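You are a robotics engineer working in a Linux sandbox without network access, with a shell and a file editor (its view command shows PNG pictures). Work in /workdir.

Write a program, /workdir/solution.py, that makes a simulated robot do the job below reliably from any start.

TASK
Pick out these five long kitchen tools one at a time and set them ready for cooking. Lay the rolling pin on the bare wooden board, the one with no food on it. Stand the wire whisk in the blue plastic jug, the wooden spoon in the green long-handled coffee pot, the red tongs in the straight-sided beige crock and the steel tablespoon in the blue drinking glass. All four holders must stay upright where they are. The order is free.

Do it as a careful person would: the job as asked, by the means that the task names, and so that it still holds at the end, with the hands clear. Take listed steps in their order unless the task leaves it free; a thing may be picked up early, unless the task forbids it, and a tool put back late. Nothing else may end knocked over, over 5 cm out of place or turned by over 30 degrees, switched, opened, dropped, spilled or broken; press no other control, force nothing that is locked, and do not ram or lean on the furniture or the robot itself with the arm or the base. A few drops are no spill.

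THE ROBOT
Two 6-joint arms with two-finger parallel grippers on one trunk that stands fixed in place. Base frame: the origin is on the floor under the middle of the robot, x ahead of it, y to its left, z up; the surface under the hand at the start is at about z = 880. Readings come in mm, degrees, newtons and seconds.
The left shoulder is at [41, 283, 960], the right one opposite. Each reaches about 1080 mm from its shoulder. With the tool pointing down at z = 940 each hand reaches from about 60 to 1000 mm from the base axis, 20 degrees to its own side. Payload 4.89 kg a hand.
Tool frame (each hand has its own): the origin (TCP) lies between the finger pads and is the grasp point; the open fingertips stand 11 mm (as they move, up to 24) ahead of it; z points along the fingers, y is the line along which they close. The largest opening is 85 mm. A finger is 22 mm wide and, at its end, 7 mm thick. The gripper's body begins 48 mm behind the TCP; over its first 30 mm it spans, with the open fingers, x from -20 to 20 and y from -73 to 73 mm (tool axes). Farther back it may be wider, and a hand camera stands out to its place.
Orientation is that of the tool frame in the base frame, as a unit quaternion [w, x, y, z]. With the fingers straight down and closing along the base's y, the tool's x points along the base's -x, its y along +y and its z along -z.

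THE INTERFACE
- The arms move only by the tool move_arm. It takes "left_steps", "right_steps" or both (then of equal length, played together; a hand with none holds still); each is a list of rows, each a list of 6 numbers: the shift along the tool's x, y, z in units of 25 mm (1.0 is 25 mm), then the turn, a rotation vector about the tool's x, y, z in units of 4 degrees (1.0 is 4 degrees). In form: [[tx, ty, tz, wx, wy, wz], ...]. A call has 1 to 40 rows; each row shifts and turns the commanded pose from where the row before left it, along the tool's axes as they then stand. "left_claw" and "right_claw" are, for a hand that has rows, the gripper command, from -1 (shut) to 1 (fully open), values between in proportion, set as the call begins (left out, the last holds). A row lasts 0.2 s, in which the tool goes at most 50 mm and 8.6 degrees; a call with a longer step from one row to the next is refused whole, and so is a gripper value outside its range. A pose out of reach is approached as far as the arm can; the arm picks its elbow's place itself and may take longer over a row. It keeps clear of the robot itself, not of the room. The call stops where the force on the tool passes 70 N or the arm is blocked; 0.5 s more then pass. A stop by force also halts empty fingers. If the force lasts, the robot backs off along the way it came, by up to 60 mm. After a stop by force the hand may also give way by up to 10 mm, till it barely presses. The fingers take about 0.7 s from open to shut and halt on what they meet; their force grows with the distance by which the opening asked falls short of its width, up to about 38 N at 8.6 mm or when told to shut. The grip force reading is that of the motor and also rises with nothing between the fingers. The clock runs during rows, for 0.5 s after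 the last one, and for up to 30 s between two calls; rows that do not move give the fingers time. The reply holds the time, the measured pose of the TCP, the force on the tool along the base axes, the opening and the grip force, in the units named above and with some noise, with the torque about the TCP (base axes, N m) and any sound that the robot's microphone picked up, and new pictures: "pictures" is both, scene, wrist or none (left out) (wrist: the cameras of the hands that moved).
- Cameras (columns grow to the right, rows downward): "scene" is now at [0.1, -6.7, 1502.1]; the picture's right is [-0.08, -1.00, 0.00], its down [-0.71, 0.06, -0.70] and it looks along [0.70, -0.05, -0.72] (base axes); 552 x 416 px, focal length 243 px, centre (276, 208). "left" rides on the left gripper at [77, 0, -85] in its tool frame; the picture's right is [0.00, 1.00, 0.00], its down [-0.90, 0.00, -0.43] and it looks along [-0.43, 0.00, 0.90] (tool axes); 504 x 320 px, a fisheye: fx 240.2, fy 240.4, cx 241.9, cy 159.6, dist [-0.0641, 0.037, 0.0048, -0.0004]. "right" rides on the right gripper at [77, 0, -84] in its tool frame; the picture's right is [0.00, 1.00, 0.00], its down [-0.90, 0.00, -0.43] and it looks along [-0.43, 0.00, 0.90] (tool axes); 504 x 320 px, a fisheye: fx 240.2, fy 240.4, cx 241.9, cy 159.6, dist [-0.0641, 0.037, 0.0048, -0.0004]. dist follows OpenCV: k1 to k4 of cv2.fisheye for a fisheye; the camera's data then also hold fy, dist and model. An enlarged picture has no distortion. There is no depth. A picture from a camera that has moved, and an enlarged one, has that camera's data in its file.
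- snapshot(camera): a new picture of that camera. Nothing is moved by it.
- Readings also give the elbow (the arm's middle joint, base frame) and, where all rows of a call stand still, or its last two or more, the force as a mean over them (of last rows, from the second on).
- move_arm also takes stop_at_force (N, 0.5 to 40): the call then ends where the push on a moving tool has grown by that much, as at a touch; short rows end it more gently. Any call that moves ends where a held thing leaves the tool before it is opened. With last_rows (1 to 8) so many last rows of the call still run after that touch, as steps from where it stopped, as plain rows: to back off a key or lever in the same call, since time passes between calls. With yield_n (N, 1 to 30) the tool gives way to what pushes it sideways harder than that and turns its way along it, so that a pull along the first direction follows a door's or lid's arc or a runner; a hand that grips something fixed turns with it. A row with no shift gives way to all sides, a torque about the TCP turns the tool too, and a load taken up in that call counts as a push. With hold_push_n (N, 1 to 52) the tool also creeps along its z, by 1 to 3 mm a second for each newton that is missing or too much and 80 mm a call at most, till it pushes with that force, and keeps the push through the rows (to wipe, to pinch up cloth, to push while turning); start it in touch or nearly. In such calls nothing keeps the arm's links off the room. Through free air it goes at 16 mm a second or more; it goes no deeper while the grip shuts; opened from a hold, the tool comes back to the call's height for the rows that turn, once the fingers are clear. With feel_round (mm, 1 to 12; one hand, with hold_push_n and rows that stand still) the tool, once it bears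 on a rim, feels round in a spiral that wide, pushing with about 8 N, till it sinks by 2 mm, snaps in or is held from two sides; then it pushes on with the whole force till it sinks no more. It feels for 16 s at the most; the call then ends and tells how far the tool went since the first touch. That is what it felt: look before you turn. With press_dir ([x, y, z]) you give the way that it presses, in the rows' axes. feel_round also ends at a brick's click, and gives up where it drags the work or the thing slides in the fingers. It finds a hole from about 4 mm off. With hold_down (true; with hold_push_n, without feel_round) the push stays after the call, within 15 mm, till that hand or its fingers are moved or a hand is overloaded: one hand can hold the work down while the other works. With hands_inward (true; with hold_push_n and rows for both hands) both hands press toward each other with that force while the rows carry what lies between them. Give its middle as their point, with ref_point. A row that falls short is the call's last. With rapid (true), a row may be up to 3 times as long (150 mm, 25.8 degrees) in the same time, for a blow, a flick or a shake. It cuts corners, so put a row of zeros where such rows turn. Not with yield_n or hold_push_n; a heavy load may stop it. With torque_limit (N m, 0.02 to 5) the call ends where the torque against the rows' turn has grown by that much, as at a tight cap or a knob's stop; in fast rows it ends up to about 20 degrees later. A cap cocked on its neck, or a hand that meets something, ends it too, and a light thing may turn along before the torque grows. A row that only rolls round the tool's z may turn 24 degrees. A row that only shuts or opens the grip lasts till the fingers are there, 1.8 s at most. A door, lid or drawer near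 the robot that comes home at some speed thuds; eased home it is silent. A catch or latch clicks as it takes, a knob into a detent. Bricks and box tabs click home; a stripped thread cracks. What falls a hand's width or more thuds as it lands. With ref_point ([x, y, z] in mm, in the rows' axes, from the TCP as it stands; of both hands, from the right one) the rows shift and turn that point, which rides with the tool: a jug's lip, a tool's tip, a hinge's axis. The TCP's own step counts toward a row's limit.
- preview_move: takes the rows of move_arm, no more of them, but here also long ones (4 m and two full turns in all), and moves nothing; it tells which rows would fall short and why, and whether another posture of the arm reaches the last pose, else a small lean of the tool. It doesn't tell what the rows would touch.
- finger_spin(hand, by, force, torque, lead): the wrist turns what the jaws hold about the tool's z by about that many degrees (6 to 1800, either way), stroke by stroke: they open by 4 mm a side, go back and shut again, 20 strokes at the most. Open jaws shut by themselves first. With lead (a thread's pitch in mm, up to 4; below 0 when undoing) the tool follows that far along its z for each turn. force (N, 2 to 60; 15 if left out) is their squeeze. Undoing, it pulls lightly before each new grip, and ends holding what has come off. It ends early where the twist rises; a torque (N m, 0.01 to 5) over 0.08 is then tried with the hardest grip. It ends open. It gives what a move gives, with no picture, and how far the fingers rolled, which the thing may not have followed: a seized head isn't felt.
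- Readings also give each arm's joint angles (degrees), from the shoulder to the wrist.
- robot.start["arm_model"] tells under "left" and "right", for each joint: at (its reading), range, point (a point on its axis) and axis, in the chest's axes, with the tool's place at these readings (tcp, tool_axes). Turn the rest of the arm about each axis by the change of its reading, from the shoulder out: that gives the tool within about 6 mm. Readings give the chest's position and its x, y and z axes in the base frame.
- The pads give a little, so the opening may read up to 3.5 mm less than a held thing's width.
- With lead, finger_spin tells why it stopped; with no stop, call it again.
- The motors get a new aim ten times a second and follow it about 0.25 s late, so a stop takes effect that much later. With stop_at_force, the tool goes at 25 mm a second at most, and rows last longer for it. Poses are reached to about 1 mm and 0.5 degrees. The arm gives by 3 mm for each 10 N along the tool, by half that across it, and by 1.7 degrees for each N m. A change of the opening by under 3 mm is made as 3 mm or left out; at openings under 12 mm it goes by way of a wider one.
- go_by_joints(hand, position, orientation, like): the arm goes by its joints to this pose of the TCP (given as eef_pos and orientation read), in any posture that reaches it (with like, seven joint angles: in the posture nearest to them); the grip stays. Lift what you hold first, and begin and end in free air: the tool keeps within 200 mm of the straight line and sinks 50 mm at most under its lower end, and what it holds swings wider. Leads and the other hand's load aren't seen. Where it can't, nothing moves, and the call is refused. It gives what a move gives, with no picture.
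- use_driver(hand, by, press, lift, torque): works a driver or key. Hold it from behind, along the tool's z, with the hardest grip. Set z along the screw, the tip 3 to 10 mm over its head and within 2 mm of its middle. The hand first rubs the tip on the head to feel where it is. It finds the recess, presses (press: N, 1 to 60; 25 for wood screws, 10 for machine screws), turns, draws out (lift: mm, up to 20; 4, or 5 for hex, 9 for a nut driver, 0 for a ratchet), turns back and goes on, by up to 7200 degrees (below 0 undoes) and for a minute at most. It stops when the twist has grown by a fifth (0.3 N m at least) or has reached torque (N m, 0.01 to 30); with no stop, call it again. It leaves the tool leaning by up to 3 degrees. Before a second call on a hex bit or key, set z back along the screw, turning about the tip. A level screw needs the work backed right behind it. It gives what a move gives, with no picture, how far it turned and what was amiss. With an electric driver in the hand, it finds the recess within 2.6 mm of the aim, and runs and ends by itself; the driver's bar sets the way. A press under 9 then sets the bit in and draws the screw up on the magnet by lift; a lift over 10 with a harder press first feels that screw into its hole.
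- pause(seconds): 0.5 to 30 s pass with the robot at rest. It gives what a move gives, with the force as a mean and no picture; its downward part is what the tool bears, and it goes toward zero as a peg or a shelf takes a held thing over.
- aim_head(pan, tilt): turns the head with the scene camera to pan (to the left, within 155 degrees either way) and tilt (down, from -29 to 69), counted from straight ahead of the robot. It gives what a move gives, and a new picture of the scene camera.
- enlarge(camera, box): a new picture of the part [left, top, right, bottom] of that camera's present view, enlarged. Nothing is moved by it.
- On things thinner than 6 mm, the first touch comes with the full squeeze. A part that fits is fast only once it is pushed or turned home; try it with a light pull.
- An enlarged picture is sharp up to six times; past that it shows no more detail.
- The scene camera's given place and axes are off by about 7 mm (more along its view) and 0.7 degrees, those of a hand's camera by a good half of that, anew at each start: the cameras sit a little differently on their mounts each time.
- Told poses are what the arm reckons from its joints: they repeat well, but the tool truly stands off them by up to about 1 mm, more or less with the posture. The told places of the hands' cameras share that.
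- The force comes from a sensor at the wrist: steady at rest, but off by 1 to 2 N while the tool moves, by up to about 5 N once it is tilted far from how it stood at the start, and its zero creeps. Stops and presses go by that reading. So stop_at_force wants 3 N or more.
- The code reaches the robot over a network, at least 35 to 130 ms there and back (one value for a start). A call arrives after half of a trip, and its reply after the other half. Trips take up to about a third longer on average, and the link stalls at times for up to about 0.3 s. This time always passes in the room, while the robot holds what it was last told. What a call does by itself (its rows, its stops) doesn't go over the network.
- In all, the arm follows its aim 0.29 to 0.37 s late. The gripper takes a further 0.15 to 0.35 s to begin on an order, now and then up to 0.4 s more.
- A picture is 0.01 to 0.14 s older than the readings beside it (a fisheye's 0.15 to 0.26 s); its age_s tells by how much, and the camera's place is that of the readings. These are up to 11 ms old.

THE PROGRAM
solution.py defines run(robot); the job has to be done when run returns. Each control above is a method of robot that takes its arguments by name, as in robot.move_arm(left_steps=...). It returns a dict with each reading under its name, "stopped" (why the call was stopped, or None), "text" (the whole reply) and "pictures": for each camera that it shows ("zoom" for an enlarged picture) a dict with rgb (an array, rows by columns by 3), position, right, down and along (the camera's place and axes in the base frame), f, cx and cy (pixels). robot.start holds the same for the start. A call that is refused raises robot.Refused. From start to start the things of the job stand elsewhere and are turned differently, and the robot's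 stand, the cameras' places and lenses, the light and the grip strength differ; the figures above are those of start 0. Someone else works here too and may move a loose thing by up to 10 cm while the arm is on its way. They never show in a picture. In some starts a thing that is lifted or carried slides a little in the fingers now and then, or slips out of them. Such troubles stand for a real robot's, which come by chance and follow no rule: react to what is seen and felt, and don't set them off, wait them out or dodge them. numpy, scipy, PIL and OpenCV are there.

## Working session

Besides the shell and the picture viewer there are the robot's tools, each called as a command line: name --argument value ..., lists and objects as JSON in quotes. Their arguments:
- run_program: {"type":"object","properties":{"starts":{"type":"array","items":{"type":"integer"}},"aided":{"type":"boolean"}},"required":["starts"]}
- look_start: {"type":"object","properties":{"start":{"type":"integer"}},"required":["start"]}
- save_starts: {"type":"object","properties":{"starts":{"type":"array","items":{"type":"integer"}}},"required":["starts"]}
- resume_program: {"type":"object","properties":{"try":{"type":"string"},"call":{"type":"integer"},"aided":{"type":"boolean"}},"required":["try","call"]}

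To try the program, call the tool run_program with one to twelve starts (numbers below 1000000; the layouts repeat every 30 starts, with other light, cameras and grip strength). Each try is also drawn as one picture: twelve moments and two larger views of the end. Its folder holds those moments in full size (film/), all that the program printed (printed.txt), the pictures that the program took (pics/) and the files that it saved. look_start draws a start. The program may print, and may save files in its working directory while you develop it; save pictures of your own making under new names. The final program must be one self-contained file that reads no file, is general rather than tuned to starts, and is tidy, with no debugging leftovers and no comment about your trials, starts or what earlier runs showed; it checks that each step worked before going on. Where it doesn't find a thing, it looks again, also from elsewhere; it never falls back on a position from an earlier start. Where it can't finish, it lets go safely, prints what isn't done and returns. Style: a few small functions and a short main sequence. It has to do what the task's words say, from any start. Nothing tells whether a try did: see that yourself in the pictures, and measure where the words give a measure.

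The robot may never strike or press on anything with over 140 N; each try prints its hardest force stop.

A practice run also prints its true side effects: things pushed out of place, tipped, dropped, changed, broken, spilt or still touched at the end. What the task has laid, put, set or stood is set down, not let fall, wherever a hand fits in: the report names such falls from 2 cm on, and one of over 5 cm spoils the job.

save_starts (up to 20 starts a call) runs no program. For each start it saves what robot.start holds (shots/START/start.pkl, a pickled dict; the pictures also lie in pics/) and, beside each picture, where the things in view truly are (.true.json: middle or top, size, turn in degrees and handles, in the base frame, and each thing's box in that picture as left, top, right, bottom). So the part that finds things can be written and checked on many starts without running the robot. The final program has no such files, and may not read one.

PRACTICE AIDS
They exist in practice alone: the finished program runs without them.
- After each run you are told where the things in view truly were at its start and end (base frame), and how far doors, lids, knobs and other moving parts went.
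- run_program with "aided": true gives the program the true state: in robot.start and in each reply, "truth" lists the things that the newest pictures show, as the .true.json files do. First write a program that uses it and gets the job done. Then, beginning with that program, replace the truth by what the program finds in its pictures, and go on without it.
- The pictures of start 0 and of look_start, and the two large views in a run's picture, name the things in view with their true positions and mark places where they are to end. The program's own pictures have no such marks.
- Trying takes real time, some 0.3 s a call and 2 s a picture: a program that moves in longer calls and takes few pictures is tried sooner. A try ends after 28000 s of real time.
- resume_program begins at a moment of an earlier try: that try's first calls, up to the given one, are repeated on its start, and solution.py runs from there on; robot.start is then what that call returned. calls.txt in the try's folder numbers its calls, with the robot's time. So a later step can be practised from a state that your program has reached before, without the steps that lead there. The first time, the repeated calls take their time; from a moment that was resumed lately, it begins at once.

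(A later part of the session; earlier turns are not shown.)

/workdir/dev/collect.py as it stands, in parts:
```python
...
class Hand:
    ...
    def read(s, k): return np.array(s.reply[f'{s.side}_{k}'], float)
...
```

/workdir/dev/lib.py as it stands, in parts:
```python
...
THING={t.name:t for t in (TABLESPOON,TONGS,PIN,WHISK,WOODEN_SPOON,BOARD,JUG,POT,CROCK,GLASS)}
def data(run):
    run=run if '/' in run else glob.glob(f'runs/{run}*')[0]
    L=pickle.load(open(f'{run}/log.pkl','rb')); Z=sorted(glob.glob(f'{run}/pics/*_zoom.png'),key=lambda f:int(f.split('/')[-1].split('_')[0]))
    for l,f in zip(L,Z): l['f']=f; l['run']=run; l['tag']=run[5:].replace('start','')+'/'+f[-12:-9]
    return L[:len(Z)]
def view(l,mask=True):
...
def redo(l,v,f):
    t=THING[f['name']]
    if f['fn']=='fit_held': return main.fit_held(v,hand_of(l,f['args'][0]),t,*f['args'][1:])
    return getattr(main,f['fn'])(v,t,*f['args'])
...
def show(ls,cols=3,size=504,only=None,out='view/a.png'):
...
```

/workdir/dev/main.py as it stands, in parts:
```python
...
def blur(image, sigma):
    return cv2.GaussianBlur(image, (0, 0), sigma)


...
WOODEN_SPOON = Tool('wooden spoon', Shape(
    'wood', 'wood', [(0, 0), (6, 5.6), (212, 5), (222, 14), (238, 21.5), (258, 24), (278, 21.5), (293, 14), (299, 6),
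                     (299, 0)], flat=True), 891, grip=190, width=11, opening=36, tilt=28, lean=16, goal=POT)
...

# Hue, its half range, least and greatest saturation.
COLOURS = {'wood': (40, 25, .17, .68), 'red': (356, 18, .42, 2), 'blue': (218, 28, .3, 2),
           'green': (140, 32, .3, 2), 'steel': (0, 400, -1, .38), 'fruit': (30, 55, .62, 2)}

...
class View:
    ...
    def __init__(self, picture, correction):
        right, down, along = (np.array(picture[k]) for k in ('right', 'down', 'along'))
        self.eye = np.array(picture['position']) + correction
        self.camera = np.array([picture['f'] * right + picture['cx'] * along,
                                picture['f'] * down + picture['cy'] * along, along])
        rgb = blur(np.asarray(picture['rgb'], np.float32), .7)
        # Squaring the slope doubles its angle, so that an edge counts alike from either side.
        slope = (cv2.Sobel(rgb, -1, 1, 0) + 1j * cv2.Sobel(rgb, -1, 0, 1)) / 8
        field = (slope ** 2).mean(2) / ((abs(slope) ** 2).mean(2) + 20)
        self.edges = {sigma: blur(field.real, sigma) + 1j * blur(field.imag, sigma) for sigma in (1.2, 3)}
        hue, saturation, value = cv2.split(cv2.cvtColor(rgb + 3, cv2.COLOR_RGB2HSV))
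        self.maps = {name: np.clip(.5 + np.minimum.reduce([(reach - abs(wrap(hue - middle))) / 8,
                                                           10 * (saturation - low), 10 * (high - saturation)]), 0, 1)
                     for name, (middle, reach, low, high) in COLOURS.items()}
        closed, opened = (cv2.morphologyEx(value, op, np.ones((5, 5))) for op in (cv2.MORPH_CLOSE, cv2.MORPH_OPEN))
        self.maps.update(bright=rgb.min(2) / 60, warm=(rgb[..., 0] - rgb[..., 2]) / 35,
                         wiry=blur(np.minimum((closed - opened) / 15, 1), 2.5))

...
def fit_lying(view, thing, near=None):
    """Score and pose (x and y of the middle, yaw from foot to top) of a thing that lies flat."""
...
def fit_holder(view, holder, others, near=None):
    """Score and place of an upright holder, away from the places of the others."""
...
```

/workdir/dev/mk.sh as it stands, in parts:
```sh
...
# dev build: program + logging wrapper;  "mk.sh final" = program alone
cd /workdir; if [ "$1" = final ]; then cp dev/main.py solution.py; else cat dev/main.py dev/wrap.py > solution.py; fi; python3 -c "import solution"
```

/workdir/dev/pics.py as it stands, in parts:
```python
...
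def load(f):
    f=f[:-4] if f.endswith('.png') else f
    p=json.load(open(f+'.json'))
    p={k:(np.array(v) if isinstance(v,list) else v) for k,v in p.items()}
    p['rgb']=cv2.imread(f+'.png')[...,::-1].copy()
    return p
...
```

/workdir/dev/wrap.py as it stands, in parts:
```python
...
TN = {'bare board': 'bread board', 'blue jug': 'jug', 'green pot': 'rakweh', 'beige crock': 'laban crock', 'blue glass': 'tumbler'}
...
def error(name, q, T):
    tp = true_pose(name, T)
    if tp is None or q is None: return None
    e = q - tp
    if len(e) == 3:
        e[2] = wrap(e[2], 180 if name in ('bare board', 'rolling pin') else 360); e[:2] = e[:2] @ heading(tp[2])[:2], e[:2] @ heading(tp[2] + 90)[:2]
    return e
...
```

View /workdir/view/a.png

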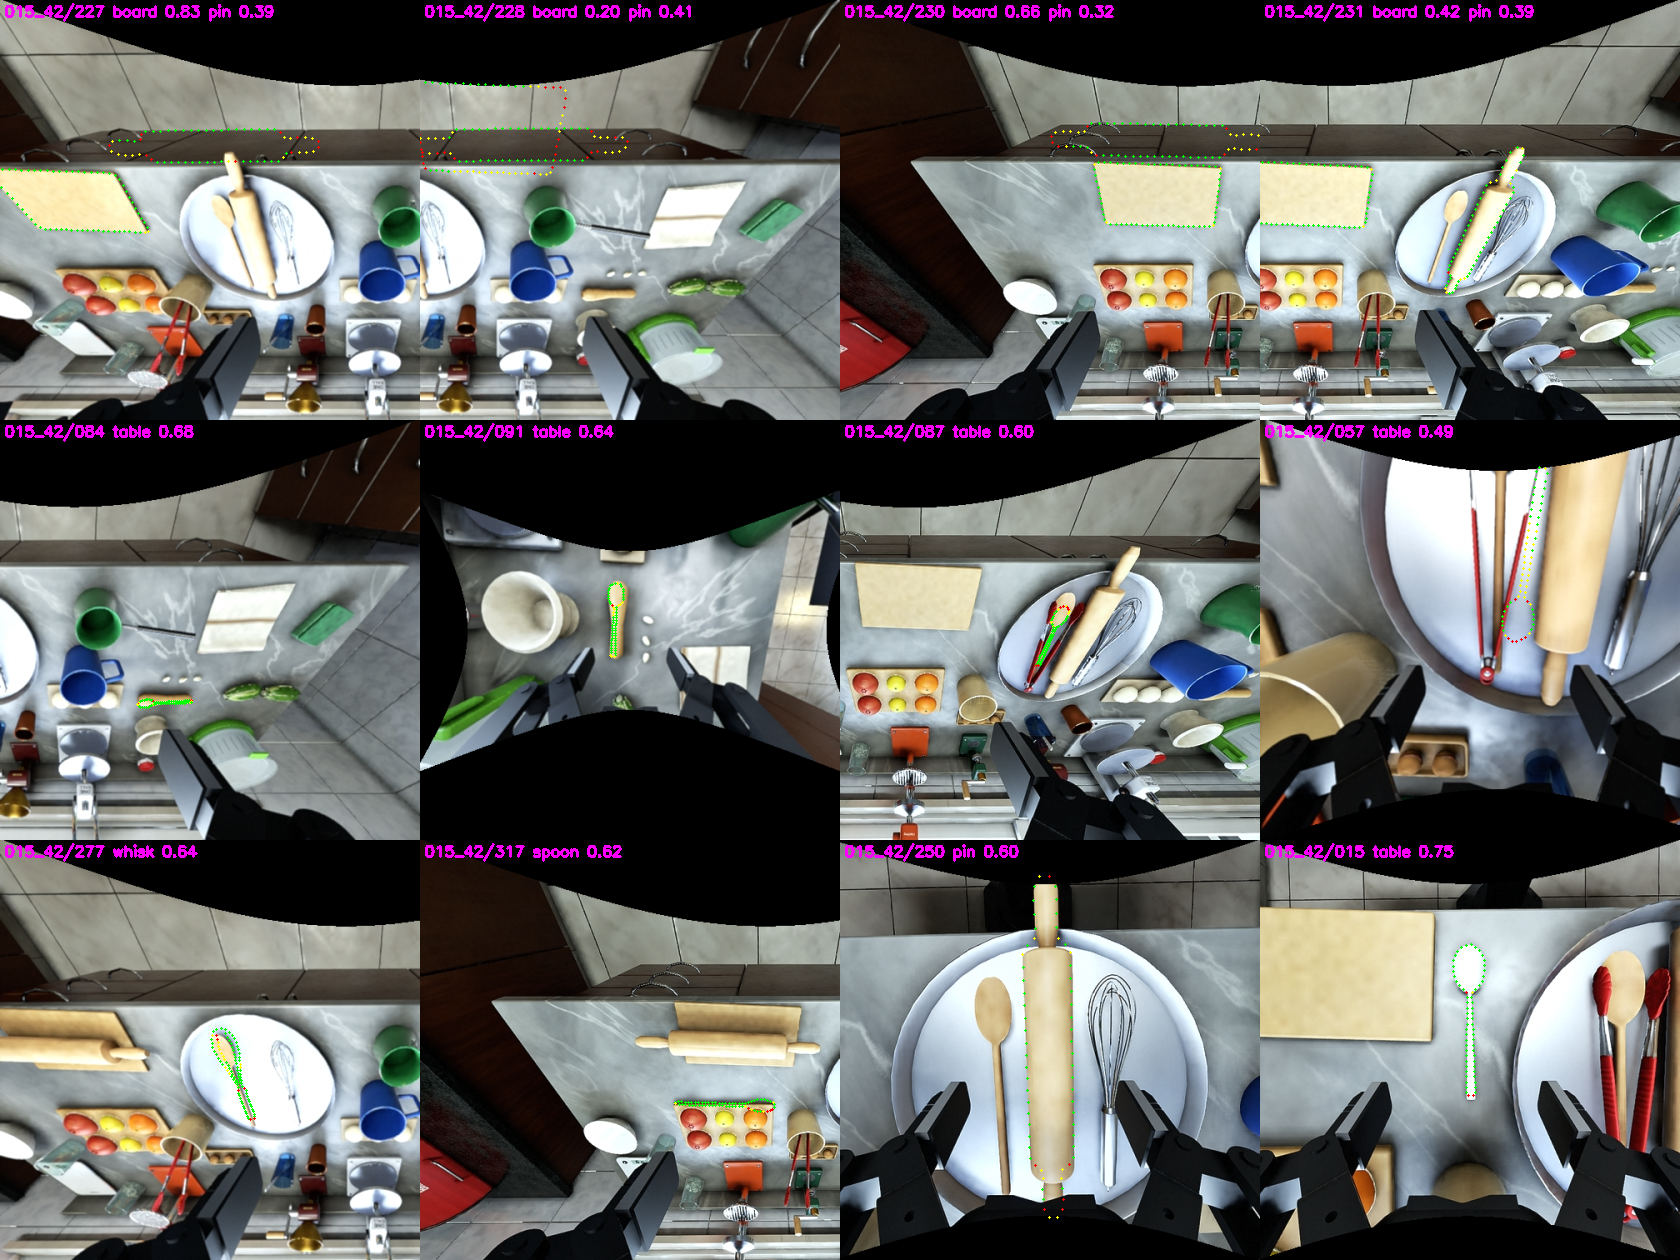

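```bash
cd /workdir
cat > dev/ev2.py <<'E'
import sys; sys.path.insert(0,'/workdir/dev')
from lib import *
from multiprocessing import Pool
NAMES=sys.argv[1].split(',')
OLD=sorted(glob.glob('runs/01[34]_*')); NEW=[r for r in sorted(glob.glob('runs/*')) if int(r[5:8])>=int(os.environ.get('FROM',15)) and os.path.exists(r+'/log.pkl')]
KIND={'survey_hand':'survey','mid_hand':'survey','final_hand':'survey','above':'hover','hover':'hover','survey':'survey'}
def one(run):
    out=[]; old=run in OLD; cal=old and pickle.load(open(run+'/cal.pkl','rb')); group=0; prev=None
    for l in data(run):
        k=l['kind']; group+=k!=prev; prev=k
        if 'R' not in l or k not in KIND: continue
        names=[n for n in NAMES if KIND[k]=='survey' or l['name']==n]
        if not old and k=='survey': names=[n for n in names if n==l['name'] or n=='bare board' and l['name']=='rolling pin' or not hasattr(THING[n],'height') and l['name']=='tablespoon']
        if old and k=='mid_hand': names=[n for n in names if n in('whisk','wooden spoon','tablespoon')]
        if old and k=='final_hand': names=[n for n in names if n in('whisk','wooden spoon','tablespoon','tongs')]
        if old and k=='survey_hand': names=[n for n in names if n!='wooden spoon']
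        if not names: continue
        if old: l['cal']=cal[l['side']]
        v=view(l)
        for n in names:
            t=THING[n]; tr=l['all'].get(TN.get(n,n)); lying=tr is not None and tr.get('centre',[0,0,0])[2]<935
            if tr is None: continue
            s,q=fit_lying(v,t) if hasattr(t,'height') else fit_holder(v,t,[]); e=error(n,q,l['all'])
            if not lying and e is not None and np.hypot(*e[:2])<200: continue
            out.append(dict(name=n,g=(run,group),kind=('old ' if old else 'new ')+KIND[k],s=s,e=e,ok=lying and e is not None and abs(e).max()<25,tag=l['tag'],lying=lying))
    return out
if __name__=='__main__':
    R=sum(Pool(2).map(one,(OLD if not os.environ.get('NEW') else [])+NEW,1),[])
    for name in NAMES:
        print('==',name)
        for kind in ('old survey','new survey','old hover','new hover'):
            k=[x for x in R if x['name']==name and x['kind']==kind]
            if not k: continue
            G={x['g'] for x in k if x['lying']}
            best=sorted((max([x for x in k if x['g']==g],key=lambda x:x['s']*x['ok']) for g in G),key=lambda x:x['s']*x['ok']); E=np.array([x['e'] for x in best if x['ok']])
            marg=sorted(max(x['s']*x['ok'] for x in k if x['g']==g)-max(x['s']*(not x['ok']) for x in k if x['g']==g) for g in G)
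            false=sorted((x for x in k if not x['ok']),key=lambda x:-x['s'])[:2]
            print(f'  {kind:10s}','true',' '.join('%.2f'%(x['s']*x['ok'])+(f"({x['tag']})" if i==0 else '') for i,x in enumerate(best[:3]+best[-1:])),'| false',' '.join('%.2f(%s)'%(x['s'],x['tag']) for x in false),'| margin',np.round(marg[:2],2),'| err',*((E.mean(0).round(1),abs(E-E.mean(0)).max(0).round(1)) if len(E) else ()))
E
python3 - <<'E'
s=open('dev/main.py').read()
s=s.replace("""# Hue, its half range, least and greatest saturation.
COLOURS = {'wood': (40, 25, .17, .68), 'red': (356, 18, .42, 2), 'blue': (218, 28, .3, 2),
           'green': (140, 32, .3, 2), 'steel': (0, 400, -1, .38), 'fruit': (30, 55, .62, 2)}""","""# Hue, its half range, least and greatest saturation, least brightness.
COLOURS = {'wood': (42, 28, .08, .68, 75), 'red': (356, 18, .42, 2, 0), 'blue': (218, 28, .3, 2, 0),
           'green': (140, 32, .3, 2, 0), 'steel': (0, 400, -1, .38, 0), 'fruit': (30, 55, .62, 2, 0)}""")
s=s.replace("""10 * (saturation - low), 10 * (high - saturation)]), 0, 1)
                     for name, (middle, reach, low, high) in COLOURS.items()}""","""10 * (saturation - low), 10 * (high - saturation), (value - dark) / 20]), 0, 1)
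                     for name, (middle, reach, low, high, dark) in COLOURS.items()}""")
s=s.replace("""        self.maps.update(bright=rgb.min(2) / 60, warm=(rgb[..., 0] - rgb[..., 2]) / 35,
                         wiry=blur(np.minimum((closed - opened) / 15, 1), 2.5))""","""        warm = (rgb[..., 0] - rgb[..., 2]) / 35
        cool = np.clip(1.3 - 3 * blur(warm - blur(warm, 12), 1.5), 0, 1)
        self.maps.update(bright=rgb.min(2) / 60 - np.maximum(warm, 0) / 2, warm=warm, steel=self.maps['steel'] * cool,
                         wiry=blur(np.minimum((closed - opened) / 15, 1), 2.5))""")
s=s.replace("'wood', 'wood', [(0, 0), (6, 5.6)","'wood', 'warm', [(0, 0), (6, 5.6)")
open('dev/main.py','w').write(s)
E
export OMP_NUM_THREADS=1 OPENBLAS_NUM_THREADS=1; time python3 dev/ev2.py "tablespoon,whisk,wooden spoon,rolling pin,bare board,beige crock"
```

```text
== tablespoon
  old survey true 0.78(014_76/004) 0.79 0.83 0.88 | false 0.65(014_78/003) 0.63(014_65/136) | margin [0.18 0.21] | err [-3.6  0.1 -0.3] [4.3 7.2 1.1]
  new survey true 0.71(015_42/007) 0.71 | false 0.59(015_42/140) 0.57(015_42/171) | margin [0.25] | err [6.6 1.3 1. ] [0. 0. 0.]
  old hover  true 0.00(014_70/012) 0.00 0.62 0.86 | false 0.64(014_70/012) 0.56(013_31/012) | margin [-0.64 -0.56] | err [-4.   0.3 -0.1] [2.9 4.3 0.6]
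  new hover  true 0.00(015_42/015) 0.00 | false 0.53(015_42/071) 0.53(015_42/069) | margin [-0.48] | err
== whisk
  old survey true 0.00(014_89/003) 0.42 0.55 0.70 | false 0.55(014_78/209) 0.55(014_73/004) | margin [-0.46 -0.01] | err [0.1 0.3 1.5] [10.6 15.6  5.8]
  new survey true 0.54(015_42/277) 0.54 | false 0.39(015_42/280) | margin [0.15] | err [5.6 6.1 5. ] [0. 0. 0.]
  old hover  true 0.55(014_70/115) 0.57 0.59 0.77 | false  | margin [0.55 0.57] | err [-6.7  1.2  0.1] [10.8  5.4  3.7]
  new hover  true 0.61(015_42/286) 0.61 | false  | margin [0.61] | err [-9.9  5.8  2. ] [0. 0. 0.]
== wooden spoon
  old survey true 0.86(014_86/110) 0.88 0.88 0.91 | false 0.57(014_62/207) 0.50(014_70/180) | margin [0.86 0.88] | err [-1.4  2.   0.1] [5.1 5.9 1.2]
  new survey true 0.87(015_42/314) 0.87 | false 0.52(015_42/317) 0.23(015_42/315) | margin [0.34] | err [-7.2 -2.5  0.5] [0. 0. 0.]
  old hover  true 0.86(014_70/151) 0.87 0.88 0.92 | false  | margin [0.86 0.87] | err [ 2.9  0.4 -0.1] [3.  3.1 0.4]
  new hover  true 0.90(015_42/323) 0.90 | false  | margin [0.9] | err [ 5.2  1.7 -0.2] [0. 0. 0.]
== rolling pin
  old survey true 0.70(014_70/003) 0.72 0.73 0.81 | false  | margin [0.7  0.72] | err [-8.1  1.1  0.1] [6.4 8.2 1.4]
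  new survey true 0.57(015_42/231) 0.65 0.65 | false 0.17(015_42/228) 0.17(015_42/245) | margin [0.4  0.48] | err [ 1.4  2.5 -1. ] [0.3 1.1 0.1]
  old hover  true 0.64(014_70/085) 0.64 0.66 0.85 | false  | margin [0.64 0.64] | err [-2.4 -0.5 -0.2] [6.1 3.2 0.5]
  new hover  true 0.00(015_42/235) 0.67 0.67 | false 0.15(015_42/235) | margin [-0.15  0.67] | err [10.2  1.3  0.3] [0. 0. 0.]
== bare board
  old survey true 0.50(014_86/005) 0.61 0.81 0.90 | false 0.58(013_31/003) 0.56(014_73/003) | margin [0.   0.04] | err [ 0.8 -0.4 -0.1] [10.8  6.9  0.6]
  new survey true 0.86(015_42/230) 0.88 0.88 | false 0.22(015_42/243) 0.20(015_42/228) | margin [0.66 0.66] | err [-0.7  2.6  0.2] [3.9 5.4 0.2]
== beige crock
  old survey true 0.52(014_86/005) 0.56 0.58 0.66 | false 0.27(014_73/003) 0.26(013_54/003) | margin [0.27 0.29] | err [-1.2 -0.4] [6.3 7.1]
  new survey true 0.63(015_42/175) 0.63 0.64 0.68 | false 0.19(015_42/172) 0.19(015_42/084) | margin [0.44 0.45] | err [-4.4 -3.9] [1.4 0.7]
real	1m4.949s
user	1m43.411s
sys	0m0.617s
```

```bash
cd /workdir; sed -i 's/cool = np.clip(1.3 - 3 \* blur(warm - blur(warm, 12), 1.5), 0, 1)/cool = np.clip(2 - 2 * (warm - blur(warm, 15)), 0, 1)/' dev/main.py; export OMP_NUM_THREADS=1 OPENBLAS_NUM_THREADS=1; python3 dev/ev2.py "tablespoon,whisk"; sed -i 's| - np.maximum(warm, 0) / 2, warm=warm|, warm=warm|' dev/main.py; python3 dev/ev2.py "tablespoon"
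```

```text
== tablespoon
  old survey true 0.79(014_76/004) 0.80 0.83 0.88 | false 0.65(014_78/003) 0.63(014_65/136) | margin [0.18 0.18] | err [-3.6  0.1 -0.3] [4.3 7.3 1.1]
  new survey true 0.83(015_42/010) 0.83 | false 0.61(015_42/140) 0.60(015_42/083) | margin [0.27] | err [-4.7 -4.2 -0.6] [0. 0. 0.]
  old hover  true 0.00(014_70/012) 0.00 0.62 0.86 | false 0.64(014_70/012) 0.60(013_31/012) | margin [-0.64 -0.6 ] | err [-4.   0.3 -0.1] [2.9 4.3 0.6]
  new hover  true 0.75(015_42/015) 0.75 | false 0.55(015_42/153) 0.54(015_42/069) | margin [0.75] | err [-5.4 -1.   0.4] [0. 0. 0.]
== whisk
  old survey true 0.51(014_89/108) 0.56 0.58 0.73 | false 0.58(013_72/184) 0.58(014_78/209) | margin [0.02 0.09] | err [0.5 0.4 0.7] [10.9 10.6  4.9]
  new survey true 0.64(015_42/281) 0.64 | false 0.40(015_42/280) | margin [0.25] | err [-5.6 -6.3 -1.5] [0. 0. 0.]
  old hover  true 0.62(014_76/115) 0.67 0.67 0.80 | false  | margin [0.62 0.67] | err [-5.2  0.7 -0.1] [10.2  5.9  3.2]
  new hover  true 0.69(015_42/284) 0.69 | false  | margin [0.69] | err [1.9 2.4 0. ] [0. 0. 0.]
== tablespoon
  old survey true 0.79(014_76/004) 0.81 0.81 0.88 | false 0.63(014_76/108) 0.62(014_76/179) | margin [0.18 0.21] | err [-3.7  0.  -0.3] [4.5 7.1 0.9]
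  new survey true 0.83(015_42/010) 0.83 | false 0.60(015_42/140) 0.59(015_42/171) | margin [0.28] | err [-4.7 -4.2 -0.6] [0. 0. 0.]
  old hover  true 0.00(013_31/012) 0.61 0.67 0.86 | false 0.61(013_31/012) | margin [-0.61  0.61] | err [-4.   0.3 -0.1] [3.3 4.2 0.6]
  new hover  true 0.75(015_42/015) 0.75 | false 0.55(015_42/153) 0.53(015_42/063) | margin [0.75] | err [-5.4 -1.   0.4] [0. 0. 0.]
```

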